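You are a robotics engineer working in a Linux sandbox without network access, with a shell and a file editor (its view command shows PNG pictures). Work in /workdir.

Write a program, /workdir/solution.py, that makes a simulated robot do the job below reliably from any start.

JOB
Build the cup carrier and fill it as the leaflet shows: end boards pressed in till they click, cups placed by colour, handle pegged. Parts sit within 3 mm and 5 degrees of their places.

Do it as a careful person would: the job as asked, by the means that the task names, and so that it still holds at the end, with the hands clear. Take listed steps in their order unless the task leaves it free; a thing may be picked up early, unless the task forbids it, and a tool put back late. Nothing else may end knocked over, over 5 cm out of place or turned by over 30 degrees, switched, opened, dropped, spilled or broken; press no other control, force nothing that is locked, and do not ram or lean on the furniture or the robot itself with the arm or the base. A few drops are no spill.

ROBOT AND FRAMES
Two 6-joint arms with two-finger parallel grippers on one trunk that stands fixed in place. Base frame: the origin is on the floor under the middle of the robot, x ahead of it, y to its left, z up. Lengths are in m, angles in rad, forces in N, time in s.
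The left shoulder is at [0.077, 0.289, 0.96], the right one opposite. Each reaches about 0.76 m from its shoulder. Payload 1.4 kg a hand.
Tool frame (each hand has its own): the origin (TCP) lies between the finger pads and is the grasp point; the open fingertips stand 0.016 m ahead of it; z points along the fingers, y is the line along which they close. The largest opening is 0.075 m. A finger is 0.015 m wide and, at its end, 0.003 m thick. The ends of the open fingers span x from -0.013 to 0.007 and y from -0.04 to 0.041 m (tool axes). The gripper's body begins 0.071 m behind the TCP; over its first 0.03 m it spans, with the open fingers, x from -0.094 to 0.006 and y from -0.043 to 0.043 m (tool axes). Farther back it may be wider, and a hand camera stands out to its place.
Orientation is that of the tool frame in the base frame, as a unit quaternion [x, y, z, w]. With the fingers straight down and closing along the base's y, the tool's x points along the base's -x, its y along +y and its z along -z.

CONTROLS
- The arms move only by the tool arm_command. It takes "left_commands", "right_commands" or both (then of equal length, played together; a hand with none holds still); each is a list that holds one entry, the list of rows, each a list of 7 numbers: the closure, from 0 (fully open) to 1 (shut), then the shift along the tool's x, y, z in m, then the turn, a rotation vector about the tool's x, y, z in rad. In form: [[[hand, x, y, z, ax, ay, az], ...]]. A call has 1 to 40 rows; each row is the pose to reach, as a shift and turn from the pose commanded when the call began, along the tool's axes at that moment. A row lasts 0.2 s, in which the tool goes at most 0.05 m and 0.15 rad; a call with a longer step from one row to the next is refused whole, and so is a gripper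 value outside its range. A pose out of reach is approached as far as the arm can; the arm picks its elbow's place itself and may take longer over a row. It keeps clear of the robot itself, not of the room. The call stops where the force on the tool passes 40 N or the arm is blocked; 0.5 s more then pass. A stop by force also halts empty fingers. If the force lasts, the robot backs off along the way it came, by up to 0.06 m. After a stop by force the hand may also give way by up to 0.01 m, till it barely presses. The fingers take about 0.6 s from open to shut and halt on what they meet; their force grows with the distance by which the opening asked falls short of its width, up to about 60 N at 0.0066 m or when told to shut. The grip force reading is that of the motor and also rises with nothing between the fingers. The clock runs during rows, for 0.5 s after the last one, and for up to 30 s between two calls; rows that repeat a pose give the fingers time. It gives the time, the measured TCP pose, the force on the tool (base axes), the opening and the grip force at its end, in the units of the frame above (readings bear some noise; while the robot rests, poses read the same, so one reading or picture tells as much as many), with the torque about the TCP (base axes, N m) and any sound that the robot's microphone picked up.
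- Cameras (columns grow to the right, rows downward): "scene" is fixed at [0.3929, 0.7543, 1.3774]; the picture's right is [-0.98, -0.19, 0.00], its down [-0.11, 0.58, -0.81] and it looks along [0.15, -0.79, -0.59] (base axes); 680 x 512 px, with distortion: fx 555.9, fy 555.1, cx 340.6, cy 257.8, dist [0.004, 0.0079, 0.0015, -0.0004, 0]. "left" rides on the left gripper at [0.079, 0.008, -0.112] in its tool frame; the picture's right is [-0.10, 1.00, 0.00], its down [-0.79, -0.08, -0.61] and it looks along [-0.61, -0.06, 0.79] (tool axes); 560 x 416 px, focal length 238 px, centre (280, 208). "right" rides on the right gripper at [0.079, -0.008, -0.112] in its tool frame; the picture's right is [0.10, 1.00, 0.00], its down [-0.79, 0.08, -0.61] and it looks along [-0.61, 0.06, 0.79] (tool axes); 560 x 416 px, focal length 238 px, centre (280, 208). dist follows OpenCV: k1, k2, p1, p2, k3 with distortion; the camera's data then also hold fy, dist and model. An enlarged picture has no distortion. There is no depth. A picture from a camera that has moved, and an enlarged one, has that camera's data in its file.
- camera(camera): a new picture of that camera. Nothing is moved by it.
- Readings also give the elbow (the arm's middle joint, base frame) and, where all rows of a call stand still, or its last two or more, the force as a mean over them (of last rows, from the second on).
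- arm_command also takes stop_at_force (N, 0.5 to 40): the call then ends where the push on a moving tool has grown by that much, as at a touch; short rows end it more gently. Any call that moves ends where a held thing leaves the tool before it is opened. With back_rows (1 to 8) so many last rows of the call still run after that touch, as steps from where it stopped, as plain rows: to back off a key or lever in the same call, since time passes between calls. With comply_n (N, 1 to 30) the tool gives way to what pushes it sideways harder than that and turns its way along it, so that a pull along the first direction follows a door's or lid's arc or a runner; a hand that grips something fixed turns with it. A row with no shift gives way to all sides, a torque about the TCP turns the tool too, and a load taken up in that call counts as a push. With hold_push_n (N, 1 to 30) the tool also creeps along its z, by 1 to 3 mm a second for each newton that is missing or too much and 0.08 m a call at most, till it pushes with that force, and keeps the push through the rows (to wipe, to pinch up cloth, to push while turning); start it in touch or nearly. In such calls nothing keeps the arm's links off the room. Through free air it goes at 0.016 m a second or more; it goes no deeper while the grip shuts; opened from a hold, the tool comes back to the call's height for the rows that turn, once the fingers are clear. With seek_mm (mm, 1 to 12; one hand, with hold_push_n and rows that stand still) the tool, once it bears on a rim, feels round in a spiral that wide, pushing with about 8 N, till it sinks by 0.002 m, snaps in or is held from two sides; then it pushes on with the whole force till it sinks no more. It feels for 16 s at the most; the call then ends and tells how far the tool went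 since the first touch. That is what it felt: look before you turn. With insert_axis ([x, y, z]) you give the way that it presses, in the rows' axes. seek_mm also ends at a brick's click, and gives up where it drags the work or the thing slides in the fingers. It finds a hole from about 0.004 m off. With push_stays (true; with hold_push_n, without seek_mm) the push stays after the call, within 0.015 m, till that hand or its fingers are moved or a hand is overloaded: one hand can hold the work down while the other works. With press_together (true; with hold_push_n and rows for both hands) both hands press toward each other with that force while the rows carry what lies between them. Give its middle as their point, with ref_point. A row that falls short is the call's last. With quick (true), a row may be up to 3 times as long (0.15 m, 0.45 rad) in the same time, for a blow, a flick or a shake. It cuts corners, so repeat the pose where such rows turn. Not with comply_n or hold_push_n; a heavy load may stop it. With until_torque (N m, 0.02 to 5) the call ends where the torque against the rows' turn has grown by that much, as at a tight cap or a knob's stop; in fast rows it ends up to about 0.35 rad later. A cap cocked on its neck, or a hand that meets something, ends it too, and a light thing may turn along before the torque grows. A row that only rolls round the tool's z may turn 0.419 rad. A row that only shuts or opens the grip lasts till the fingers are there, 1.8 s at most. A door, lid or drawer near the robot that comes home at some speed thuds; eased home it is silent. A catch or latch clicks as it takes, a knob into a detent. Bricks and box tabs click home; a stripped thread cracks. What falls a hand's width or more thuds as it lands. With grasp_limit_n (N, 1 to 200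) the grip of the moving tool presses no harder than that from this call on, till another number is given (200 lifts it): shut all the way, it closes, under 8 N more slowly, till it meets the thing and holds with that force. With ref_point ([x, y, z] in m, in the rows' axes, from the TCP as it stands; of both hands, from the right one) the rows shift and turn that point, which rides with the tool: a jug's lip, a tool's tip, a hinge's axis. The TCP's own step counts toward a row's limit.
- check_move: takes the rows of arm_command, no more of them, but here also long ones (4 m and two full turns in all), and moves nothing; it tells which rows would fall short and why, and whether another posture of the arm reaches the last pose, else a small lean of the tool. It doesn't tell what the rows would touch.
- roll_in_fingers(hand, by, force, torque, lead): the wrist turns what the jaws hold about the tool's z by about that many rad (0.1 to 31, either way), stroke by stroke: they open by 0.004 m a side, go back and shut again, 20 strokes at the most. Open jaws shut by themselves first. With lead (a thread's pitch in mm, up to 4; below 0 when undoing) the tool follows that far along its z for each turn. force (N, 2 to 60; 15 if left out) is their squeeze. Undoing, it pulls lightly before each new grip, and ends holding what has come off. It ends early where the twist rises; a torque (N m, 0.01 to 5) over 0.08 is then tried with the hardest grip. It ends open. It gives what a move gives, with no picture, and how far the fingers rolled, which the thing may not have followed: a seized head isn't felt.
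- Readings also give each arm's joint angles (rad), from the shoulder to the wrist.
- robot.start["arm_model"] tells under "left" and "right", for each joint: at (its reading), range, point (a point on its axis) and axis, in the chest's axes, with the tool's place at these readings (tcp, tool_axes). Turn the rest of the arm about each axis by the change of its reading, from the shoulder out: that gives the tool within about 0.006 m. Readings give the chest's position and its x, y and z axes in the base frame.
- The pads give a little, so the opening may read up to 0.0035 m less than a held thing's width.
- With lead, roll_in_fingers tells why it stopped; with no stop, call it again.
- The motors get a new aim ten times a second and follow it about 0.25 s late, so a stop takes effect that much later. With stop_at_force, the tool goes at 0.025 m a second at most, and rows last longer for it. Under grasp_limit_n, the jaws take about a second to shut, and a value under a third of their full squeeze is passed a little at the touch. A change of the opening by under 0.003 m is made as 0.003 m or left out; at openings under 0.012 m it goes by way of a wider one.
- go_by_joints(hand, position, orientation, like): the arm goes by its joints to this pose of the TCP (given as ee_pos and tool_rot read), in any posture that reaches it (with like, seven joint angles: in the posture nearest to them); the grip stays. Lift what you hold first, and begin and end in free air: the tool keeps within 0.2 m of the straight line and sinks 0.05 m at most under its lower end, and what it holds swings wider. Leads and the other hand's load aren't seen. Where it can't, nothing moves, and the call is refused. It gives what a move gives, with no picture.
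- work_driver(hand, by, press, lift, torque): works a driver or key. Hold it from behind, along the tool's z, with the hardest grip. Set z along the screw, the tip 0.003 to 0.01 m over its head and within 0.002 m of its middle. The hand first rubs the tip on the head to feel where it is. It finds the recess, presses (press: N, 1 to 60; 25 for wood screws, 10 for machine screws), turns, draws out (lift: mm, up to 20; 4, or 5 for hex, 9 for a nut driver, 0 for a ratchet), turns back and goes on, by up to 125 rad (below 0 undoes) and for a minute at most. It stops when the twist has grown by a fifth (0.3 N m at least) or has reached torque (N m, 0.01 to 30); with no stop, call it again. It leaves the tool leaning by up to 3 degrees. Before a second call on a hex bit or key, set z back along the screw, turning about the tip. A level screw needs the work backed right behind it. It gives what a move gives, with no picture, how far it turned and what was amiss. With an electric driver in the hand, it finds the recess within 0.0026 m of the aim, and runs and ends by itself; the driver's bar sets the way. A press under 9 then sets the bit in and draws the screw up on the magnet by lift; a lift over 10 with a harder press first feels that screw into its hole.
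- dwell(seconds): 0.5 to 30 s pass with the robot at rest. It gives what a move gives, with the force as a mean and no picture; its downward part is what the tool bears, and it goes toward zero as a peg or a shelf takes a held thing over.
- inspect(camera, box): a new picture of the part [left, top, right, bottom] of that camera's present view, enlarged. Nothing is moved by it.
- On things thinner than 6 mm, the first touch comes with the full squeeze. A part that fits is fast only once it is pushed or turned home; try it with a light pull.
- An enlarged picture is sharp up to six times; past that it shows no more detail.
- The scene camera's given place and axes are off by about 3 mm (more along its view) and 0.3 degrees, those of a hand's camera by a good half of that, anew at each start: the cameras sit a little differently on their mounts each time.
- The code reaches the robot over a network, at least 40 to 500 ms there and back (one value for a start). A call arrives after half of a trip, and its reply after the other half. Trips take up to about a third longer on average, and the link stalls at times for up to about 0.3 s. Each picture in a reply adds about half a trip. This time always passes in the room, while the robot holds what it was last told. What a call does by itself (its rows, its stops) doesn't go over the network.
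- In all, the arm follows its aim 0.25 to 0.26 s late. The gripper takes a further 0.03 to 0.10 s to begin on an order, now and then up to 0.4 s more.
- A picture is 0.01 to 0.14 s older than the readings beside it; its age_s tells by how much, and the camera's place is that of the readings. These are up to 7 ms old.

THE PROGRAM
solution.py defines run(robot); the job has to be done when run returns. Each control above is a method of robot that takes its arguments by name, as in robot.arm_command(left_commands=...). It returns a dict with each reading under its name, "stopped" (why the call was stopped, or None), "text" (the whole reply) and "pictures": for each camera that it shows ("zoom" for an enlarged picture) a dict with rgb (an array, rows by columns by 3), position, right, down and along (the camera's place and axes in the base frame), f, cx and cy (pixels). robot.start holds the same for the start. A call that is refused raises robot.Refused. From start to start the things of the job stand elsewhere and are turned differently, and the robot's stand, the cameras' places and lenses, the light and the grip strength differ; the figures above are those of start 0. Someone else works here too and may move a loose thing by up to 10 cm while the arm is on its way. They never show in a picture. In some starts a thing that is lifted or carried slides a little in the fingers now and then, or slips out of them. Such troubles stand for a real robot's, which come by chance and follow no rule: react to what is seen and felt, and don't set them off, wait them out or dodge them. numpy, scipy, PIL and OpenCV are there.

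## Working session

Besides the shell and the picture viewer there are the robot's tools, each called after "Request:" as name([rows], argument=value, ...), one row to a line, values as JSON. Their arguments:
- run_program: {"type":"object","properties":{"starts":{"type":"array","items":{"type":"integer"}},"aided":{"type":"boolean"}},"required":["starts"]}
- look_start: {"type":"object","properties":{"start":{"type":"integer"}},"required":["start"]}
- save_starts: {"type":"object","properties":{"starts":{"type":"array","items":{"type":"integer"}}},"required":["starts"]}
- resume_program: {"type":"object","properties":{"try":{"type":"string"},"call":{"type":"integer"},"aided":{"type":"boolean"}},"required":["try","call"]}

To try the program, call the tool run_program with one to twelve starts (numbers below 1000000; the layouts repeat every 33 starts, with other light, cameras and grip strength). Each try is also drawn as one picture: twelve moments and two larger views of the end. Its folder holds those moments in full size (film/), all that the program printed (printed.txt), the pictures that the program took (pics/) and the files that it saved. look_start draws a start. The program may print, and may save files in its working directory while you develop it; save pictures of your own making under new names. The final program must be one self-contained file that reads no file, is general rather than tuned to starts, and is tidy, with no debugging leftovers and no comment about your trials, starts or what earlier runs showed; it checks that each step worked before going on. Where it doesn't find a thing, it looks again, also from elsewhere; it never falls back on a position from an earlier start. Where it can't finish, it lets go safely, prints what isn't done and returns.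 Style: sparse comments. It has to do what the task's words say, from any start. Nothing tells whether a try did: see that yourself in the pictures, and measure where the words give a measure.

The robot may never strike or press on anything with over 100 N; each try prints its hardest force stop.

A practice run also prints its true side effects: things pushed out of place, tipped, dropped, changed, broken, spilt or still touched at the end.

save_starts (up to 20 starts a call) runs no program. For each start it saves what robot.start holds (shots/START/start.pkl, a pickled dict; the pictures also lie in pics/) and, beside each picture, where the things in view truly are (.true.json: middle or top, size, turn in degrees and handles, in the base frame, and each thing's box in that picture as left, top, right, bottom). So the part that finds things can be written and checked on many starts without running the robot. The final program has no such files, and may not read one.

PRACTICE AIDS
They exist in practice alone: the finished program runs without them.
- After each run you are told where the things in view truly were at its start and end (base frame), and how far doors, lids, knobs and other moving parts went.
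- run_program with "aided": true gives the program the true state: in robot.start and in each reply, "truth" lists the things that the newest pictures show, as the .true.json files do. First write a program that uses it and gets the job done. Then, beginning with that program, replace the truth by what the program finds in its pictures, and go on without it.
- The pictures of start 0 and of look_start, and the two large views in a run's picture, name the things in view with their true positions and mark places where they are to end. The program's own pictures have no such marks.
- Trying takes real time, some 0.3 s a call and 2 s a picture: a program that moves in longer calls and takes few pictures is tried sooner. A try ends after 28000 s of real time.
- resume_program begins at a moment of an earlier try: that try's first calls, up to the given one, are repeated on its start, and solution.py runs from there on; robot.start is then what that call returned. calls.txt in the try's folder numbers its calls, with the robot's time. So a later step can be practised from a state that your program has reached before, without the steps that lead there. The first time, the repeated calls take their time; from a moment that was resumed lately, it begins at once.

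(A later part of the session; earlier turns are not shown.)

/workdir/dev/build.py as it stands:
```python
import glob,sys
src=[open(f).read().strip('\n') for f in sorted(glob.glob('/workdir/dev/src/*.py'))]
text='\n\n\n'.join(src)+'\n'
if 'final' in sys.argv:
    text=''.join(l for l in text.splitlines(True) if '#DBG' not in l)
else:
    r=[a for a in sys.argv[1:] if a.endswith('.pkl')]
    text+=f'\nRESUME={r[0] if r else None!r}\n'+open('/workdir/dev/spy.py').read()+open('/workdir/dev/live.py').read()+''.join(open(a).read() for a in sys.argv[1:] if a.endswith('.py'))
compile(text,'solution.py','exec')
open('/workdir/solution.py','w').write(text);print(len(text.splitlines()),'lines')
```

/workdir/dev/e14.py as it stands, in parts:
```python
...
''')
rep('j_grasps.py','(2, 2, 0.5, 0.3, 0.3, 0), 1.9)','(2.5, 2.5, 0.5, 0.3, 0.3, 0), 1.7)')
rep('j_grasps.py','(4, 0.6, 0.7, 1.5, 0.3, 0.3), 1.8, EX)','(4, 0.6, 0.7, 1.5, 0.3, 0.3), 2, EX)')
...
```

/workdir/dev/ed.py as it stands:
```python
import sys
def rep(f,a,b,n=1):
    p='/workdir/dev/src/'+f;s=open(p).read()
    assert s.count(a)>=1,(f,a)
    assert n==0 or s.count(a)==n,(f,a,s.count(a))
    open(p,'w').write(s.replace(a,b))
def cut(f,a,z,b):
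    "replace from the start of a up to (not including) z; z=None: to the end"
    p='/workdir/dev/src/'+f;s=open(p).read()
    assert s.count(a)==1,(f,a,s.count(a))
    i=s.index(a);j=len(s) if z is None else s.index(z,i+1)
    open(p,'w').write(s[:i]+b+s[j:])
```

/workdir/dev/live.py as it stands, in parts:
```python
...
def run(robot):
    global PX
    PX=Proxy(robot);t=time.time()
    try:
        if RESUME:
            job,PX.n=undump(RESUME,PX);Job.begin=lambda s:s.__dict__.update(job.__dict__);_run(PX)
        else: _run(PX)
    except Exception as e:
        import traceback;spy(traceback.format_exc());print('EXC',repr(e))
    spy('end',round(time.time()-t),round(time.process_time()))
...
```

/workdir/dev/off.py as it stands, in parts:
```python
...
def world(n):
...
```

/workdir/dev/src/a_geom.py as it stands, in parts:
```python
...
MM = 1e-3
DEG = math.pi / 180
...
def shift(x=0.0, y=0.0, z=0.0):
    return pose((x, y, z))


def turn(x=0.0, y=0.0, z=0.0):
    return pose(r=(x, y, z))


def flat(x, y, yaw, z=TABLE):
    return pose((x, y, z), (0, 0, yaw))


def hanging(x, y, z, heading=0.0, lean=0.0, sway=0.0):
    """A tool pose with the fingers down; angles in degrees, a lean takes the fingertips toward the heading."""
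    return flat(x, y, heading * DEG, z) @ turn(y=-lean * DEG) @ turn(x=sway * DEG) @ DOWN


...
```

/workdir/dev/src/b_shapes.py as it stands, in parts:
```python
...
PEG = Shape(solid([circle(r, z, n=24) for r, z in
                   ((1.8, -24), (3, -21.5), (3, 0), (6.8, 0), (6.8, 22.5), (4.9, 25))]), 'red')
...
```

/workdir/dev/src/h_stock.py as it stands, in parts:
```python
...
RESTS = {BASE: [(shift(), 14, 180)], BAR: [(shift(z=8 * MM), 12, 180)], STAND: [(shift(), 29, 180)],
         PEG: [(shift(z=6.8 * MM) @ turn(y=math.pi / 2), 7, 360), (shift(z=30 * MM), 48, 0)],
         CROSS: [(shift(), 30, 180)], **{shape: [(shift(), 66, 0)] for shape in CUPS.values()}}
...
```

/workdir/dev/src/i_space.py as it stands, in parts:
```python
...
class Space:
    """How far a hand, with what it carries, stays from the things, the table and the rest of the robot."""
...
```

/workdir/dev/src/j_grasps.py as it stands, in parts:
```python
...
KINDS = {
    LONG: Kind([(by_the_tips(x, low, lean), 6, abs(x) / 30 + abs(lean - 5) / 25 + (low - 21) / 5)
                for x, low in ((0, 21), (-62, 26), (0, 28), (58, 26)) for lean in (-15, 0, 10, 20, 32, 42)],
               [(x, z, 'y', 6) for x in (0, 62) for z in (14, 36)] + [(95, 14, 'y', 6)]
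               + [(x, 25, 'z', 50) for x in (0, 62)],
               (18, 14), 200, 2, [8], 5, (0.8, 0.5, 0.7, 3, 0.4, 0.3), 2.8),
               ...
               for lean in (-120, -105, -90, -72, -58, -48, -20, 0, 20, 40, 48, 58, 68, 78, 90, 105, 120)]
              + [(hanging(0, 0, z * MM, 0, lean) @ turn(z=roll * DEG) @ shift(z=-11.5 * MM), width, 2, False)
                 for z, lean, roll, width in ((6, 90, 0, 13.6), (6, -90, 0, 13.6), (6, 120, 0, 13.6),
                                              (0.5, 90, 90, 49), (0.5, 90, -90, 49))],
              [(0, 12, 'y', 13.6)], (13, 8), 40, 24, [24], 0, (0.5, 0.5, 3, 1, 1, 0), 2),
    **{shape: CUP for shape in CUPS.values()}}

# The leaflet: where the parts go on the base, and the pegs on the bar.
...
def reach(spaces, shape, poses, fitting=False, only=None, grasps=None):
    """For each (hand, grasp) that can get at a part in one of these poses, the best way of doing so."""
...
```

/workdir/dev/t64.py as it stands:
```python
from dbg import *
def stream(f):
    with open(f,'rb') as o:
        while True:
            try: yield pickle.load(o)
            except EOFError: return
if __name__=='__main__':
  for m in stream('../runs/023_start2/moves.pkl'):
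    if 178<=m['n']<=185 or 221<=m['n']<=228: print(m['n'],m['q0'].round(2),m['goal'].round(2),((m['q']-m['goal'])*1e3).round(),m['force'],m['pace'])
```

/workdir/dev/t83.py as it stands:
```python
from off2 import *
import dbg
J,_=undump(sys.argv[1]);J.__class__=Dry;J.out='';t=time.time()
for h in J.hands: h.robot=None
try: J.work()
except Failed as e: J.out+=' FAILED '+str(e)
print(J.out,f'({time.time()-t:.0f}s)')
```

```bash
cd /workdir/dev; cat off.py; cat > t84.py <<'EOF'
from off import *
for n in range(33):
    H,S=world(n)
    out=[]
    for p in S.pegs+[S.bar]:
        T=p.world();r=math.hypot(T[0,3]-.06,T[1,3]+.3)
        out.append(f'{p.name} ({T[0,3]:.2f},{T[1,3]:.2f},{T[2,3]:.3f}) r={r:.2f} up={T[2,2]:.1f}')
    print(n,*out,' cups r max %.2f'%max(math.hypot(c.world()[0,3]-.06,c.world()[1,3]+.3) for c in S.cups))
EOF
OMP_NUM_THREADS=1 python t84.py
```

```text
from dbg import *
class R0:
    def __init__(s,n): s.start=load(n)
def world(n):
    r=R0(n);H=[Hand(r,'left',1),Hand(r,'right',-1)]
    for h in H: h.q=h.goal=backward(h.side,stance(h,PARKED))[0];h.refresh()
    S=Stock.__new__(Stock);tr=truth(n);N=tnodes(tr)
    S.base=loose('base',BASE,N['base'].T);S.rack=loose('rack',RACK,N['rack'].T)
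    S.plates=[Node(nm,s,parent=seated(shift(0,(k-3)*.036,.006),S.rack.parent,IN_RACK)) for k,(nm,s) in enumerate(zip('LLLXXEE',[LONG]*3+[CROSS]*2+[END]*2))]
    C=[N[k].T for k in N if k[0]=='c'];rng=np.random.default_rng(n);rng.shuffle(C)
    S.cups=[loose('c',CUPS[h],T) for T,h in zip(C,['blue','green','white']*2)]
    S.bar=loose('B',BAR,shift(z=-.008)@N['bar'].T);S.pegs=[]
    for t in tr:
        if t['name']=='handle peg':
            p=loose('p',PEG,flat(*t['centre'][:2],rng.uniform(0,7)));S.pegs.append(p)
            if not t['tilt']: p.T=shift(z=.03)
    S.things=[S.base,S.rack,*S.plates,*S.cups,S.bar,*S.pegs]
    return H,S
if __name__=='__main__':
  for n in range(int(sys.argv[1]),33,2):
    H,S=world(n);t=time.time();out=''
    if len(sys.argv)>2: S.base.parent.T=flat(*eval(sys.argv[2]))
    free={k:list(v) for k,v in PLACES.items()}
    for p in [*S.plates,*sorted(S.cups,key=lambda c:c.shape.hue=='white'),S.bar,*S.pegs]:
        if not free[p.shape]: continue
        sp=[Space(h,[x for x in S.things if x is not p]) for h in H];B=S.base.world()
        picks=reach(sp,p.shape,[p.world()]);puts=reach(sp,p.shape,[B@T for T in free[p.shape]],True)
        b=pair(picks,puts);k=0
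        if b[1]: k=int(np.argmin([norm((B@T)[:3,3]-b[4].part[:3,3]) for T in free[p.shape]]));out+=f' {p.name}{b[1].name[0]}{b[0]:<4.1f}'
        else: out+=f' {p.name}'+('-' if picks else 'P')+('-' if puts else 'Q')+'***'
        p.T=np.eye(4);p.parent=Node('s',T=free[p.shape].pop(k),parent=S.base.parent)
    print(f'{n:2d} {B[0,3]:.2f} {B[1,3]:5.2f} {wrap(yaw_of(B)/DEG-90,180)+90:4.0f}',out,round(time.time()-t),flush=True)
0 p (0.38,-0.42,0.737) r=0.34 up=0.0 p (0.50,-0.50,0.737) r=0.48 up=0.0 B (0.65,-0.36,0.738) r=0.60 up=1.0  cups r max 0.56
1 p (0.41,-0.50,0.737) r=0.40 up=0.0 p (0.46,-0.37,0.737) r=0.40 up=0.0 B (0.63,-0.34,0.738) r=0.57 up=1.0  cups r max 0.54
2 p (0.39,-0.44,0.737) r=0.36 up=0.0 p (0.54,-0.38,0.737) r=0.49 up=0.0 B (0.71,-0.25,0.738) r=0.65 up=1.0  cups r max 0.58
3 p (0.35,-0.54,0.737) r=0.38 up=0.0 p (0.50,-0.47,0.737) r=0.47 up=0.0 B (0.70,-0.21,0.738) r=0.64 up=1.0  cups r max 0.58
4 p (0.44,-0.51,0.737) r=0.43 up=0.0 p (0.49,-0.43,0.760) r=0.45 up=1.0 B (0.69,-0.35,0.738) r=0.63 up=1.0  cups r max 0.51
5 p (0.48,-0.31,0.760) r=0.42 up=1.0 p (0.60,-0.35,0.737) r=0.54 up=0.0 B (0.48,-0.43,0.738) r=0.44 up=1.0  cups r max 0.55
6 p (0.31,-0.34,0.737) r=0.26 up=0.0 p (0.49,-0.45,0.737) r=0.45 up=0.0 B (0.62,-0.30,0.738) r=0.56 up=1.0  cups r max 0.51
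7 p (0.39,-0.33,0.737) r=0.33 up=0.0 p (0.44,-0.42,0.760) r=0.40 up=1.0 B (0.71,-0.33,0.738) r=0.65 up=1.0  cups r max 0.49
8 p (0.31,-0.33,0.737) r=0.25 up=0.0 p (0.38,-0.41,0.760) r=0.34 up=1.0 B (0.60,-0.29,0.738) r=0.54 up=1.0  cups r max 0.51
9 p (0.44,-0.32,0.737) r=0.38 up=0.0 p (0.49,-0.42,0.737) r=0.45 up=0.0 B (0.39,-0.46,0.738) r=0.36 up=1.0  cups r max 0.46
10 p (0.51,-0.45,0.737) r=0.47 up=0.0 p (0.31,-0.43,0.737) r=0.28 up=0.0 B (0.58,-0.29,0.738) r=0.52 up=1.0  cups r max 0.58
11 p (0.45,-0.29,0.737) r=0.39 up=0.0 p (0.56,-0.39,0.737) r=0.51 up=0.0 B (0.64,-0.29,0.738) r=0.58 up=1.0  cups r max 0.50
12 p (0.44,-0.37,0.737) r=0.39 up=0.0 p (0.34,-0.40,0.737) r=0.30 up=0.0 B (0.56,0.04,0.738) r=0.60 up=1.0  cups r max 0.50
13 p (0.54,-0.43,0.737) r=0.49 up=0.0 B (0.66,0.01,0.738) r=0.67 up=1.0  cups r max 0.60
14 p (0.30,-0.38,0.737) r=0.25 up=0.0 p (0.48,-0.36,0.737) r=0.43 up=0.0 B (0.62,-0.25,0.738) r=0.57 up=1.0  cups r max 0.43
15 p (0.43,-0.35,0.737) r=0.37 up=0.0 p (0.59,-0.42,0.737) r=0.54 up=0.0 B (0.75,-0.36,0.738) r=0.69 up=1.0  cups r max 0.56
16 p (0.40,-0.43,0.760) r=0.36 up=1.0 p (0.56,-0.41,0.737) r=0.51 up=0.0 B (0.68,-0.26,0.738) r=0.62 up=1.0  cups r max 0.67
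17 p (0.36,-0.47,0.737) r=0.34 up=0.0 p (0.45,-0.47,0.737) r=0.43 up=0.0 B (0.66,-0.38,0.738) r=0.60 up=1.0  cups r max 0.58
18 p (0.34,-0.38,0.737) r=0.29 up=0.0 p (0.53,-0.36,0.737) r=0.48 up=0.0 B (0.60,-0.10,0.738) r=0.58 up=1.0  cups r max 0.49
19 p (0.39,-0.40,0.737) r=0.34 up=0.0 p (0.46,-0.44,0.737) r=0.42 up=0.0 B (0.67,0.04,0.738) r=0.70 up=1.0  cups r max 0.58
20 p (0.44,-0.28,0.737) r=0.38 up=0.0 p (0.33,-0.37,0.737) r=0.27 up=0.0 B (0.60,0.05,0.738) r=0.65 up=1.0  cups r max 0.56
21 p (0.47,-0.36,0.737) r=0.41 up=0.0 p (0.62,-0.40,0.737) r=0.57 up=0.0 B (0.74,-0.05,0.738) r=0.72 up=1.0  cups r max 0.68
22 p (0.43,-0.42,0.737) r=0.39 up=0.0 p (0.55,-0.38,0.737) r=0.50 up=0.0 B (0.64,0.06,0.738) r=0.68 up=1.0  cups r max 0.63
23 p (0.33,-0.43,0.737) r=0.30 up=0.0 p (0.58,-0.42,0.737) r=0.53 up=0.0 B (0.62,-0.06,0.738) r=0.61 up=1.0  cups r max 0.55
24 p (0.38,-0.48,0.737) r=0.37 up=0.0 p (0.59,-0.40,0.737) r=0.54 up=0.0 B (0.69,-0.19,0.738) r=0.64 up=1.0  cups r max 0.59
25 p (0.39,-0.47,0.737) r=0.37 up=0.0 p (0.57,-0.38,0.737) r=0.51 up=0.0 B (0.63,-0.19,0.738) r=0.58 up=1.0  cups r max 0.53
26 p (0.47,-0.42,0.737) r=0.43 up=0.0 p (0.57,-0.31,0.737) r=0.51 up=0.0 B (0.65,-0.34,0.738) r=0.59 up=1.0  cups r max 0.53
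27 p (0.45,-0.43,0.760) r=0.42 up=1.0 p (0.56,-0.48,0.737) r=0.53 up=0.0 B (0.74,-0.39,0.738) r=0.68 up=1.0  cups r max 0.53
28 p (0.33,-0.47,0.737) r=0.32 up=0.0 p (0.45,-0.33,0.737) r=0.39 up=0.0 B (0.35,-0.10,0.738) r=0.35 up=1.0  cups r max 0.46
29 p (0.43,-0.43,0.760) r=0.39 up=1.0 p (0.47,-0.36,0.737) r=0.42 up=0.0 B (0.64,-0.27,0.738) r=0.58 up=1.0  cups r max 0.53
30 p (0.53,-0.38,0.737) r=0.47 up=0.0 p (0.57,-0.38,0.737) r=0.51 up=0.0 B (0.69,-0.32,0.738) r=0.63 up=1.0  cups r max 0.55
31 p (0.38,-0.47,0.737) r=0.36 up=0.0 p (0.45,-0.46,0.737) r=0.42 up=0.0 B (0.59,-0.32,0.738) r=0.54 up=1.0  cups r max 0.53
32 p (0.39,-0.42,0.737) r=0.35 up=0.0 p (0.47,-0.34,0.737) r=0.41 up=0.0 B (0.60,-0.13,0.738) r=0.56 up=1.0  cups r max 0.48
```

```bash
cd /workdir/dev; cat > t85.py <<'EOF'
from off import *
H,S=world(21)
sp=[Space(H[1],[S.base])]
rest=RESTS[PEG][0][0]
def row(r,grasps):
    out=''
    for yaw in range(0,181,15):
        T=flat(.06+r,-.33,yaw*DEG)@rest
        f=reach(sp,PEG,[T],grasps=grasps)
        c=[(o.cost+k[1].cost,k[1]) for k,o in f.items()]
        out+=' %4.1f/%-2d'%(min(c,key=first)[0],grasps.index(min(c,key=first)[1])) if c else '    -   '
    return out
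for name,g in(('std',KINDS[PEG].grasps),('odd',KINDS[PEG].odd_grasps)):
    print(name)
    for r in(.46,.5,.53,.56,.59,.62,.65): print(r,row(r,g))
print('upright')
for r in(.46,.5,.53,.56,.59,.62,.65):
    f=reach(sp,PEG,[flat(.06+r,-.33,0)@shift(z=.03)]);print(r,sorted(round(o.cost+k[1].cost,1) for k,o in f.items()))
EOF
OMP_NUM_THREADS=1 python t85.py
```

```text
std
0.46   2.3/17  2.4/17  2.0/14  2.0/14  2.1/14  2.2/14  2.2/2   2.1/2   2.1/2   2.0/2   1.9/2   1.8/2   1.8/2 
0.5   2.7/20  3.1/15  3.2/15  3.2/20  3.1/20  2.3/2   2.2/2   2.1/2   2.3/2   3.0/3   2.8/3   2.7/20  2.6/3 
0.53   3.9/19  3.4/21  4.3/19  4.4/19  4.2/14  4.0/1   4.2/2   2.5/14  3.1/3   3.0/3   2.8/3   2.7/3   2.6/3 
0.56   3.9/19  4.1/19  4.3/19  4.4/19  5.5/0   4.3/2   4.2/2   4.5/2   3.8/4   3.6/4   2.8/3   2.7/3   2.6/3 
0.59   3.9/19  4.1/19  5.9/19    -       -       -       -     5.4/14  5.1/12  3.6/4   3.4/4   3.2/4   3.1/4 
0.62     -       -       -       -       -       -       -       -       -       -     4.2/4   3.2/4   3.1/4 
0.65     -       -       -       -       -       -       -       -       -       -       -       -       -   
odd
0.46   3.5/42  3.0/42  2.9/42  3.0/42  3.1/42  3.1/126  3.2/46  3.1/46  3.0/122  3.0/46  2.9/46  2.8/122  2.8/46
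0.5   3.6/133  3.7/133  3.8/133  4.0/33  4.1/133  3.3/46  3.2/46  3.1/122  4.1/53  3.9/53  3.8/53  3.6/113  3.6/113
0.53   3.6/133  3.7/33  3.8/33  4.2/33  4.6/40  4.7/40  4.7/44  3.8/42  4.1/53  3.9/53  3.8/53  3.6/53  3.6/53
0.56   4.1/141  4.3/25  4.5/25  4.7/25  5.3/132  4.8/44  4.7/44  5.3/40  4.9/61  4.7/61  4.5/61  3.7/53  3.6/53
0.59   4.1/141  4.3/25  4.5/25  6.5/141  6.8/24  7.3/36    -     5.3/48  5.4/52  4.7/61  4.5/61  4.3/61  4.1/61
0.62   4.7/24  6.0/24  6.4/24  6.6/24    -       -       -       -     6.7/60  6.5/104  4.5/61  4.3/61  4.1/105
0.65     -       -       -       -       -       -       -       -       -     7.6/104  6.3/60  6.2/60  6.0/104
upright
0.46 [np.float64(0.2), np.float64(0.4), np.float64(0.7), np.float64(0.9), np.float64(1.0), np.float64(1.0), np.float64(1.9)]
0.5 [np.float64(0.4), np.float64(0.5), np.float64(0.7), np.float64(0.9), np.float64(1.0), np.float64(1.1), np.float64(1.9)]
0.53 [np.float64(0.4), np.float64(0.7), np.float64(0.9), np.float64(1.0), np.float64(1.1), np.float64(1.9), np.float64(2.6)]
0.56 [np.float64(0.7), np.float64(0.9), np.float64(1.0), np.float64(2.4), np.float64(2.6), np.float64(2.8)]
0.59 [np.float64(0.7), np.float64(0.8), np.float64(1.0), np.float64(3.1)]
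0.62 [np.float64(0.7), np.float64(0.8), np.float64(1.0)]
0.65 [np.float64(0.8), np.float64(1.0), np.float64(3.0)]
```

```bash
cd /workdir/dev; cat > e16.py <<'EOF'
from ed import *
rep('j_grasps.py',"""                                              (0.5, 90, 90, 49), (0.5, 90, -90, 49))],
""","""                                              (0.5, 90, 90, 49), (0.5, 90, -90, 49))]
              + [(hanging(0, 0, 0.5 * MM, side * heading, 90) @ turn(z=side * math.pi / 2) @ shift(-2.5 * MM, 0, -12 * MM),
                  49, 2, False) for side in (-1, 1) for heading in (-30, -42, 30, 42)],
""")
EOF
python e16.py; OMP_NUM_THREADS=1 python t85.py | head -8
```

```text
std
0.46   2.3/17  2.4/17  2.0/14  2.0/14  2.1/14  2.2/14  2.2/2   2.1/2   2.1/2   2.0/2   1.9/2   1.8/2   1.8/2 
0.5   2.7/20  3.1/26  3.0/26  2.8/26  2.7/26  2.3/2   2.2/2   2.1/2   2.3/2   2.9/26  2.8/3   2.7/20  2.6/3 
0.53   3.9/19  3.4/21  3.0/26  2.8/26  2.7/26  2.6/26  2.5/26  2.5/14  2.8/26  2.9/26  2.8/3   2.7/3   2.6/3 
0.56   3.9/19  4.1/19  3.7/26  3.2/26  3.1/26  2.9/27  2.8/27  3.0/27  3.1/27  3.3/27  2.8/3   2.7/3   2.6/3 
0.59   3.9/19  4.1/19  5.2/27  3.5/27  3.1/26  2.9/26  2.8/27  3.0/26  3.4/26  3.6/26  3.4/4   3.2/4   3.1/4 
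0.62     -       -       -     4.9/27  3.3/26  3.0/27  2.9/26  3.1/26  3.3/26    -     4.2/4   3.2/4   3.1/4 
0.65     -       -       -       -       -     3.5/26  2.9/26  4.3/26    -       -       -       -       -   
```

```bash
cd /workdir/dev; cat > e17.py <<'EOF'
from ed import *
cut('j_grasps.py',"              + [(hanging(0, 0, z * MM, 0, lean) @ turn(z=roll * DEG)","              [(0, 12, 'y', 13.6)]","""              + [(hanging(0, 0, 6 * MM, 0, lean) @ shift(z=-11.5 * MM), 13.6, 2, False) for lean in (90, -90, 120)]
              + [(hanging(0, 0, 0.5 * MM, -side * slant, 90) @ turn(z=side * math.pi / 2) @ shift(-2 * MM, 0, -12 * MM),
                  49, 3.5, False) for slant in (0, 30, 42) for side in (1, -1)],
""")
EOF
python e17.py; sed -i 's/range(0,181,15)/range(0,360,20)/' t85.py;  OMP_NUM_THREADS=1 python t85.py | head -8; OMP_NUM_THREADS=1 python t83.py ../runs/027_start21/ck0668.pkl | tail -3
```

```text
std
0.46   2.3/17  2.4/17  2.0/14  2.1/14  2.2/14  2.2/2   2.1/2   2.0/2   1.9/2   1.8/2   1.9/2   2.0/2   2.1/2   2.2/2   2.1/14  2.1/14  2.0/14  2.4/17
0.5   3.0/15  3.1/15  3.3/15  3.4/15  2.2/14  2.2/2   2.3/2   2.9/3   2.7/3   2.6/3   2.8/3   3.0/3   2.1/2   2.2/2   2.3/2   3.4/15  3.2/15  3.1/15
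0.53   3.9/19  4.1/19  4.4/19  4.2/14  4.1/22  2.8/13  3.1/3   2.9/3   2.7/3   2.6/3   2.8/3   3.0/3   3.2/3   4.1/23  3.5/1   4.4/23  4.3/19  4.1/19
0.56   3.9/19  4.1/19  4.4/19  4.7/22  4.3/2   4.2/2   3.8/4   3.6/4   2.7/3   2.6/3   2.8/3   3.6/4   3.7/11  4.2/2   4.4/2   4.8/23  4.3/19  4.1/19
0.59   3.9/19  4.2/19  5.3/22  4.7/24  4.5/22  4.6/22  5.1/22  3.6/4   3.3/4   3.1/4   3.4/4   3.6/4   4.7/25  4.5/23  4.6/23  5.1/23  5.3/23  4.1/19
0.62     -       -       -     5.0/22  4.7/22  4.8/22  5.1/22    -     3.3/4   3.1/4   3.4/4     -     5.0/23  4.7/23  4.8/25  5.1/23    -       -   
0.65     -       -       -       -     4.7/22  5.1/22    -       -       -       -       -       -       -     4.7/23  5.2/23    -       -       -   
 [0.46,0.00,80] RAKEl RAKEl ~handle barl3 handle barr6 ~pegr6 pegr6 ~pegr7 pegl6 (25s)
```

```bash
cd /workdir/dev; python build.py /workdir/runs/027_start16/ck0677.pkl; grep -n "PLAN\|UPSET\|checkpoint" ../runs/027_start16/log.txt | tail -22
```

```text
2672 lines
241:320 566s PLAN blue cup right True 3.2 [ -2.2   0.   72.    0.  180.    0. ] 0.03 0.013252217575345043 [ 0.6977  0.6847  1.5497  0.8776  1.5274 -0.9563]
267:356 653s checkpoint
268:356 653s PLAN green cup right True 4.1 [ -4.5   0.   72.9   0.  146.    0. ] 0.03 0.010298965299761435 [ 0.8022  0.5667  1.836   0.1518  1.3351 -0.268 ]
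298:395 739s checkpoint
299:395 739s PLAN green cup right True 5.6 [ -3.2   0.   73.    0.  168.    0. ] 0.03 0.005007979801046317 [ 0.5517  0.7899  1.354   0.8021  1.3962 -0.5747]
323:430 807s checkpoint
324:430 807s PLAN white cup right True 2.5 [ -3.2   0.   73.    0.  168.    0. ] 0.03 0.013229693710329081 [ 0.7429  0.7102  1.4885  0.7644  1.3871 -0.6402]
352:470 894s checkpoint
353:470 894s PLAN blue cup right True 9.0 [ -4.8   0.   72.    0.  136.    0. ] 0.03 0.004100782089117102 [ 0.5946  0.978   1.1036  0.8523  0.7768 -1.2533]
381:508 968s checkpoint
382:508 968s PLAN white cup right True 8.6 [ -4.8   0.   72.    0.  136.    0. ] 0.03 0.00498764329134018 [ 0.7724  0.5721  1.905  -0.0258  1.9779  0.5322]
411:542 1020s checkpoint
416:551 1050s checkpoint
421:559 1074s checkpoint
422:559 1074s PLAN handle bar right True 8.9 [-114.2    0.    11.2  177.3   -0.    31.3] 0.02250000013338649 0.005935595666263793 [0.2187 0.5144 1.725  0.8441 1.1926 1.712 ]
457:600 1156s checkpoint
458:600 1156s PLAN peg right True 4.4 [ -0.5   0.   30.5   0.  180.    0. ] 0.014504553111441507 0.006959027095461675 [ 0.5947  0.5844  1.3906  1.0995  1.5702 -1.059 ]
507:657 1247s checkpoint
508:657 1247s PLAN peg right False 10.7 [ 11.5   0.   19.5  -0.  -90.   -0. ] 0.022299999055468422 0.02230000000000043 [-0.2617  1.2094  0.8634  1.0399  1.5366  1.173 ]
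517:677 1289s checkpoint
518:677 1289s PLAN peg right True 7.2 [-10.    0.   24.7   0.  122.    0. ] 0.020599146756782094 0.005774007273641317 [ 0.7113  0.4826  1.8848 -0.1532  0.96   -0.4246]
698:820 1507s checkpoint
```

Request:
resume_program(try="027_start16", call=677, aided=true)

```text
start 16: the program ran to its end; ended at 1289 s after 0 calls; force stops 0; side effects: none; picture: runs/028_start16/film.png
truly, at the start (base frame, m): carrier base middle [0.468, -0.023, 0.737], turned 38.0 degrees; long slat middle [0.541, 0.246, 0.761], turned -26.0 degrees; long slat middle [0.525, 0.213, 0.761], turned -26.0 degrees; long slat middle [0.51, 0.181, 0.761], turned -26.0 degrees; cross slat middle [0.573, 0.31, 0.757], turned -116.0 degrees; cross slat middle [0.557, 0.278, 0.757], turned -116.0 degrees; tall tea cup middle [0.349, -0.199, 0.766], turned 83.0 degrees; tall tea cup middle [0.5, -0.35, 0.766], turned 6.0 degrees; tall tea cup middle [0.421, -0.276, 0.766], turned 17.0 degrees; tall tea cup middle [0.685, -0.069, 0.766], turned -170.0 degrees; tall tea cup middle [0.517, -0.214, 0.766], turned 6.0 degrees; tall tea cup middle [0.6, -0.263, 0.766], turned 42.0 degrees; handle bar middle [0.675, -0.261, 0.738], turned -83.0 degrees; handle peg middle [0.396, -0.433, 0.761], turned -33.0 degrees; handle peg middle [0.555, -0.41, 0.737], turned 2.0 degrees; end board middle [0.604, 0.375, 0.805], turned -116.0 degrees
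truly, at the end (base frame, m): carrier base middle [0.413, -0.001, 0.737], turned 97.0 degrees; long slat middle [0.475, 0.007, 0.761], turned -83.0 degrees; long slat middle [0.414, -0.001, 0.761], turned -83.0 degrees; long slat middle [0.352, -0.008, 0.761], turned 97.0 degrees; tall tea cup middle [0.443, 0.005, 0.78], turned -177.0 degrees; tall tea cup middle [0.438, 0.066, 0.78], turned 157.0 degrees; handle bar middle [0.414, -0.001, 0.857], turned -83.0 degrees; handle peg middle [0.553, -0.399, 0.737], turned -170.0 degrees; end board middle [0.424, -0.093, 0.806], turned -83.0 degrees; end board middle [0.402, 0.092, 0.806], turned -83.0 degrees; peg block middle [0.417, -0.447, 0.745], turned -123.0 degrees; leaflet middle [0.853, -0.096, 0.863], turned -82.0 degrees
EXC KeyError('left')
```

```bash
cd /workdir/dev; sed -i 's/Job.begin=lambda s:s.__dict__.update(job.__dict__);_run(PX)/Job.__init__=lambda s,r:s.__dict__.update(job.__dict__);Job.begin=lambda s:None;_run(PX)/' live.py; python build.py /workdir/runs/027_start16/ck0677.pkl
```

```text
2672 lines
```

Request:
resume_program(try="027_start16", call=677, aided=true)

```text
start 16: the program ran to its end; ended at 1468 s after 85 calls; force stops 0; side effects: none; picture: runs/029_start16/film.png
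truly, at the start (base frame, m): carrier base middle [0.468, -0.023, 0.737], turned 38.0 degrees; long slat middle [0.541, 0.246, 0.761], turned -26.0 degrees; long slat middle [0.525, 0.213, 0.761], turned -26.0 degrees; long slat middle [0.51, 0.181, 0.761], turned -26.0 degrees; cross slat middle [0.573, 0.31, 0.757], turned -116.0 degrees; cross slat middle [0.557, 0.278, 0.757], turned -116.0 degrees; tall tea cup middle [0.349, -0.199, 0.766], turned 83.0 degrees; tall tea cup middle [0.5, -0.35, 0.766], turned 6.0 degrees; tall tea cup middle [0.421, -0.276, 0.766], turned 17.0 degrees; tall tea cup middle [0.685, -0.069, 0.766], turned -170.0 degrees; tall tea cup middle [0.517, -0.214, 0.766], turned 6.0 degrees; tall tea cup middle [0.6, -0.263, 0.766], turned 42.0 degrees; handle bar middle [0.675, -0.261, 0.738], turned -83.0 degrees; handle peg middle [0.396, -0.433, 0.761], turned -33.0 degrees; handle peg middle [0.555, -0.41, 0.737], turned 2.0 degrees; end board middle [0.604, 0.375, 0.805], turned -116.0 degrees
truly, at the end (base frame, m): carrier base middle [0.413, 0.0, 0.737], turned 97.0 degrees; long slat middle [0.475, 0.007, 0.761], turned -83.0 degrees; long slat middle [0.414, 0.0, 0.761], turned -83.0 degrees; long slat middle [0.352, -0.008, 0.761], turned 97.0 degrees; cross slat middle [0.417, -0.031, 0.765], turned -83.0 degrees; cross slat middle [0.41, 0.03, 0.765], turned -83.0 degrees; tall tea cup middle [0.452, -0.058, 0.78], turned 150.0 degrees; tall tea cup middle [0.376, 0.059, 0.78], turned 87.0 degrees; tall tea cup middle [0.383, -0.003, 0.78], turned 98.0 degrees; tall tea cup middle [0.443, 0.005, 0.78], turned -177.0 degrees; tall tea cup middle [0.391, -0.065, 0.78], turned 44.0 degrees; tall tea cup middle [0.438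, 0.066, 0.78], turned 156.0 degrees; handle bar middle [0.413, 0.0, 0.857], turned -83.0 degrees; handle peg middle [0.426, -0.106, 0.866], turned 82.0 degrees; handle peg middle [0.4, 0.107, 0.866], turned 165.0 degrees; end board middle [0.425, -0.093, 0.806], turned -83.0 degrees
the carrier is built, filled and pegged
```

```bash
cd /workdir/dev; cut -c1-190 ../runs/029_start16/log.txt; cat t74.py; python t74.py 029
```

```text
677 0s checkpoint
677 0s PLAN peg right True 7.2 [-10.    0.   24.7   0.  122.    0. ] 0.020599146756782094 0.005774007273641317 [ 0.7113  0.4826  1.8848 -0.1532  0.96   -0.4246]
678 1292s travel right [0, 2, 1]
682 1306s look [1.7] [0.86] 1 [ 0.  -0.2  1.3 -0.2  0.  -0.1] [1.29, 1.29] 0.85 [0.85]
684 1308s look [4.0] [0.88] 0 [ 0.8 -0.2 -1.4 -0.   0.   0. ] [1.32, 1.32] 0.88 [0.88]
685 1310s at [ 1.  -0.  -0.9  0.1 -0.1  0.3]
686 1313s shut 0.0125 [ 1.2  0.  -0.4 -0.   0.1  0.1]
687 1315s travel left [0, 1, 0]
688 1321s travel right [1, 2, 0]
690 1330s watch 1.6 1242 [ 0.164  -0.1245 -0.1419]
690 1330s travel left [0, 1, 0]
693 1334s look [1.9, 3.0] [0.78, 0.85] 8 [ 1.7  0.5  0.1  0.1 -0.   0.2] [ 0.3  0.4  1.8  0.1 -0.2 -0.2] [1.19, 1.22] 0.82 [0.76, 0.87]
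693 1334s      seen [-2.8 -1.5 66.6 -0.6  0.6 -0.2] [ 0.3  0.5 -0.4] [-0.3  0.3  1.3  0.1  0.4 -0.2]
696 1338s look [2.5, 4.0] [0.83, 0.85] 11 [ 2.3  0.6  1.8 -0.2  0.5 -0. ] [-0.1 -0.3 -0.3  0.1  0.   0.2] [1.12, 1.23] 0.79 [0.77, 0.81]
696 1338s      seen [ 0.9  0.2 27.5 -0.1  0.3  0. ] [-1.3 -0.6  0.5] [-0.2  0.2  1.2  0.   0.4 -0.1]
697 1340s      in [ 1.6  1.2 20.2  0.   0.2 -0. ] [0.6 1.  0.6]
698 1344s      shaken [ 1.6  1.3 18.6 -0.1 -0.4  0.5] [-0.9 -0.2  2.8]
700 1344s look [2.8, 4.0] [0.83, 0.84] 13 [-2.8 -1.4 -0.8  0.2  0.1 -0.1] [ 1.2  0.1 -0.2  0.1 -0.1 -0.1] [1.13, 1.22] 0.79 [0.77, 0.81]
700 1344s      seen [ 0.6  0.1 21.8 -0.4 -0.9  0.6] [-0.9 -0.2  2.8] [ 0.4  0.2  0.2  0.  -0.1 -0.1]
702 1348s      step [ 1.1  0.9 21.3 -0.1 -0.8  0.5] [-1.9 -1.8  3.9] 4 [0. 0. 0.]
703 1349s      step [ 1.8  0.2 20.3 -0.1 -0.9  0.5] [-2.7 -2.4  6.5] 6 [-0.308  -0.3776  0.    ]
704 1350s      step [ 1.2 -0.5 17.6 -0.1 -1.   0.4] [-0.9  0.4  7. ] 8 [-0.8524 -0.4662  0.    ]
707 1352s look [2.7, 4.0] [0.84, 0.84] 11 [ 2.1 -0.3  0.2 -0.   0.3  0.1] [ 0.5  0.7 -0.   0.1 -0.  -0.1] [1.22, 1.23] 0.77 [0.74, 0.8]
707 1352s      seen [ 0.9 -0.  18.4  0.2  2.1  0.5] [-0.4  0.4 -0.1] [-0.6  0.1  0.7 -0.   2.7  0. ]
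712 1358s look [2.8, 4.0] [0.8, 0.84] 49 [-1.5 -0.2  0.1  0.1 -0.3  0.1] [ 0.5 -0.7  0.6 -0.1 -0.  -0.1] [1.09, 1.22] 0.81 [0.8, 0.83]
712 1358s      seen [ 0.6 -0.3 17.9  0.4  1.8  0. ] [-0.1  0.4 -0.9] [0. 0. 0. 0. 0. 0.]
712 1358s SITS peg 0.017940579883552625
712 1358s checkpoint
712 1358s travel right [0, 1, 0]
714 1367s travel left [0, 1, 0]
715 1374s watch 4.2 1049 [ 0.2555  0.1336 -0.083 ]
715 1374s travel right [0, 2, 5]
719 1386s look [4.0, 4.0] [0.78, 0.8] 108 [-1.7  2.5 -1.2 -0.4  0.1  0.4] [-1.2  1.2 -4.4 -0.1  0.1 -0.8] [1.06, 1.15] 0.76 [0.78, 0.73]
719 1386s      seen [-0.4 -0.  16.8 -0.5 -1.6 -0. ] [-1.9  1.4  0. ] [0. 0. 0. 0. 0. 0.]
721 1391s at [-1.2 -0.2 -1.6 -0.2 -0.1  0.1]
722 1392s shut 0.0125 [-0.6  0.  -0.2 -0.1  0.1  0.1]
724 1392s look [4.0, 4.0] [0.79, 0.83] 13 [-0.   0.2  0.3  0.2  0.3 -0.1] [ 0.5 -0.2 -0.5  0.2 -0.  -0.1] [1.19, 1.2] 0.79 [0.76, 0.87]
724 1392s      seen [-0.7  0.  18.6 -0.5 -1.9 -0.4] [ 1.6 -0.8  3.2] [ 2.2 -0.6 -1.7 -0.  -2.3  0. ]
726 1398s      step [-0.3 -0.9 16.9 -0.4  0.2 -0. ] [-0.9  1.2  4.6] 4 [0. 0. 0.]
727 1399s      step [-1.   0.3 16.  -0.2 -0.1  0.2] [-0.4 -0.5  7.8] 4 [0.068  0.3125 0.    ]
728 1400s      step [-0.3 -0.3 15.6 -0.1  0.1 -0. ] [-1.6 -0.3  8.7] 6 [0.4904 0.1517 0.    ]
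729 1401s      step [-0.9  0.2 15.6 -0.2  0.   0.1] [ 0.3 -1.6  7.8] 8 [0.5789 0.2459 0.    ]
731 1401s look [4.0, 4.0] [0.79, 0.82] 12 [-0.2  0.4 -1.6 -0.   0.2 -0.2] [ 1.2 -0.3 -0.1  0.2 -0.3 -0. ] [1.16, 1.16] 0.72 [0.66, 0.89]
731 1401s      seen [-0.2  0.1 17.2  0.   0.3  0. ] [ 0.3 -1.6  7.8] [ 2.1 -0.6 -1.5 -0.2 -2.4  0. ]
732 1404s      step [ 0.1 -0.7 14.5 -0.   0.4 -0.2] [ 0.8 -1.8  9.7] 10 [0.9438 0.1359 0.    ]
733 1405s      step [ 0.7 -0.9 14.   0.   0.3 -0.2] [-0.1 -0.2 10.7] 10 [0.8534 0.4209 0.    ]
734 1406s      step [ 0.4 -0.7 11.8 -0.2  0.6 -0.2] [-0.6 -0.4 10.5] 12 [0.5223 0.7936 0.    ]
735 1407s      step [-0.6 -1.   4.1 -0.5  1.3 -0.3] [-0.5  0.2 10.1] 12 [0.7579 1.0552 0.    ]
737 1407s look [4.0, 4.0] [0.79, 0.81] 12 [ 0.5  0.4 -0.9 -0.1 -0.  -0.2] [ 0.5 -0.3  0.3  0.2 -0.   0.1] [1.16, 1.15] 0.72 [0.68, 0.83]
737 1407s      seen [-0.6  0.1  5.  -0.5 -1.4 -0.2] [-0.5  0.2 10.1] [ 2.4 -0.7 -1.5 -0.  -5.   0. ]
738 1410s      step [-0.7 -0.4  0.2 -0.5  0.6 -0.2] [-1.8  0.8  9.9] 12 [1.236  1.3659 0.    ]
742 1414s look [4.0, 4.0] [0.79, 0.82] 17 [-1.  -0.5  2.2  0.2 -0.2 -0. ] [ 0.6  0.3  0.3  0.1 -0.1 -0.1] [1.17, 1.18] 0.75 [0.72, 0.84]
742 1414s      seen [-0.3 -0.6  0.6 -0.9 -1.1 -0.1] [-1.4  1.5  0.8] [ 3.  -1.3 -1.3  0.2 -6.8  0. ]
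743 1416s      centred [-0.  -0.8  0.7 -1.2 -0.9 -0.2] [ 0.  -0.1  0.3] 0.001703894826914467
744 1417s      centred [ 0.6 -1.7  0.5 -1.4 -0.7 -0.4] [-0.6  1.9  0.1] 0.0014710129231811633
749 1422s look [4.0, 4.0] [0.8, 0.81] 13 [ 0.5  0.2 -0.2 -0.4 -0.3 -0.1] [-0.2 -0.   0.4  0.2  0.1 -0.1] [1.19, 1.19] 0.78 [0.75, 0.81]
749 1422s      seen [-0.4 -0.   0.6 -0.7 -0.5  0. ] [ 0.9 -0.1 -0.9] [0. 0. 0. 0. 0. 0.]
749 1422s SITS peg 0.0008512026782234113
749 1422s checkpoint
749 1422s watch 2.0 342 [-0.0077 -0.1984 -0.1519]
749 1422s travel left [0, 2, 1]
751 1430s watch 1.1 2295 [ 0.2651  0.0257 -0.1147]
753 1430s look [1.7, 1.8] [0.78, 0.81] 18 [ 1.4 -3.   2.2  0.3  0.4  0.1] [ 0.3  0.2  3.5 -0.3 -0.3 -0. ] [0.94, 1.0, 0.98] 0.42 [0.35, 0.88]
753 1430s review [('long slat', 1.1), ('long slat', 0.8), ('long slat', 1.0), ('cross slat', 0.2), ('cross slat', 0.3), ('end board', 0.6), ('end board', 0.4), ('green cup', 2.2), ('green cu
753 1430s travel left [0, 1, 0]
755 1439s travel right [0, 2, 1]
757 1445s watch 5.9 103 [-0.0432 -0.2743 -0.1136]
757 1445s travel left [0, 1, 0]
760 1454s look [3.2, 3.7] [0.81, 0.8] 26 [-0.9  1.3 -0.1  0.   0.1  0.1] [-1.1  0.6  0.6 -0.1  0.1 -0.1] [1.18, 1.16] 0.75 [0.74, 0.77]
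760 1454s      seen [-0.5  0.9 -0.3 -0.2 -0.3  0. ] [2.4 1.3 1.1] [0. 0. 0. 0. 0. 0.]
760 1454s travel left [0, 1, 0]
761 1462s travel right [0, 1, 0]
762 1468s end 214 20
from t64 import *
import os
def final(r):
    L=list(stream(f'{r}/truth.pkl'));last=L[-1];T={}
    for tr in last['truth']:
        for t in tr:T[t['name'],tuple(t['centre'])]=t
    T=list(T.values());b=[t for t in T if t['name']=='carrier base'][0]
    B=flat(*b['centre'][:2],b['yaw']*DEG,0)
    # refine yaw from the wooden parts and pegs
    def loc(B,t):return apply(inv(B),t['centre'])
    nom={'tall tea cup':[(x,y) for x in(-62,0,62) for y in(-31,31)],'long slat':[(0,y) for y in(-62,0,62)],'cross slat':[(x,0) for x in(-31,31)],'end board':[(x,0) for x in(-93,93)],'handle bar':[(0,0)],'handle peg':[(-107,0),(107,0)],'carrier base':[(0,0)]}
    def off(B,t):
        d=loc(B,t)[:2]*1e3-np.array(nom[t['name']]);return d[norm(d,axis=1).argmin()]
    W=[t for t in T if t['name'] in('long slat','cross slat','end board','carrier base') and norm(off(B,t))<5]
    x=least_squares(lambda x:np.r_[np.concatenate([off(B@flat(x[0]*1e-3,x[1]*1e-3,x[2]*DEG,0),t) for t in W]),x],np.zeros(3)).x
    B=B@flat(x[0]*1e-3,x[1]*1e-3,x[2]*DEG,0)
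    E=[e for e in last['est'] if e[3]];EB=E[0][1];out=[]
    for t in T:
        if t['name'] in('tall tea cup','handle bar','handle peg') and norm(off(B,t))<9:
            e=min(E,key=lambda e:norm(e[2]-t['centre']));p=apply(inv(EB),e[2])[:2]*1e3*np.sign(EB[:2,0]@B[:2,0]);d=p-np.array(nom[t['name']]);d=d[norm(d,axis=1).argmin()]
            out.append(f"{e[0].split()[0][0] if 'cup' in e[0] else e[0][-3:]}{norm(off(B,t)):.1f}/{norm(d):.1f}"+(f"t{t['tilt']}" if t['tilt'] else ''))
    return ' '.join(out)
if __name__=='__main__':
  for r in sorted(glob.glob(f'../runs/{sys.argv[1]}_*'),key=lambda s:int(s.split('start')[1])): print(r[8:],final(r))
029_start16 g0.3/0.9 g1.8/1.8 w1.1/1.4 w2.0/1.2 b1.0/1.3 b1.7/2.1 bar0.6/0.8 peg0.7/0.3t2 peg1.2/0.5t2
```

View /workdir/runs/029_start16/film.png

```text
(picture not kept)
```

```bash
cd /workdir/dev
(OMP_NUM_THREADS=1 python off2.py "[13,17]" > o1.txt 2>&1 &  OMP_NUM_THREADS=1 python off2.py "[23,27]" > o2.txt 2>&1; wait); cat o1.txt o2.txt; python build.py; cp -r src bak/src_030
```

```text
13 [0.46,0.05,145] Ll3 [0.40,0.04,100] Ll3 Ll3 Xl5 ~Xl5 Xl4 El3 El2 cr3 cr4 cr6 cr2 cr8 cr5 RAKEr Br8 pr7 (89s)
17 [0.46,-0.01,162] Ll3 [0.38,0.00,102] Ll3 Ll3 Xl5 ~Xl5 Xl4 El3 El3 cr3 cr4 cr6 cr2 cr7 cr5 RAKEr ~Br2 Br5 pr6 pr10 (106s)
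23 [0.48,0.04,178] Ll3 [0.38,0.02,88] Ll3 Ll3 Xl5 ~Xl4 Xl4 El3 El1 cr3 cr4 cr6 cr6 cr2 cr4 RAKEr Br7 pr6 pr11 (99s)
27 [0.54,0.00,13] Ll4 [0.42,0.02,103] Ll4 Ll4 Xl5 ~Xl6 Xl3 El3 El3 [0.44,0.00,58] cr3 cr4 cr6 cr6 cr2 cr4 Br5 pr2 ~pr6 pr6 (102s)
2672 lines
```

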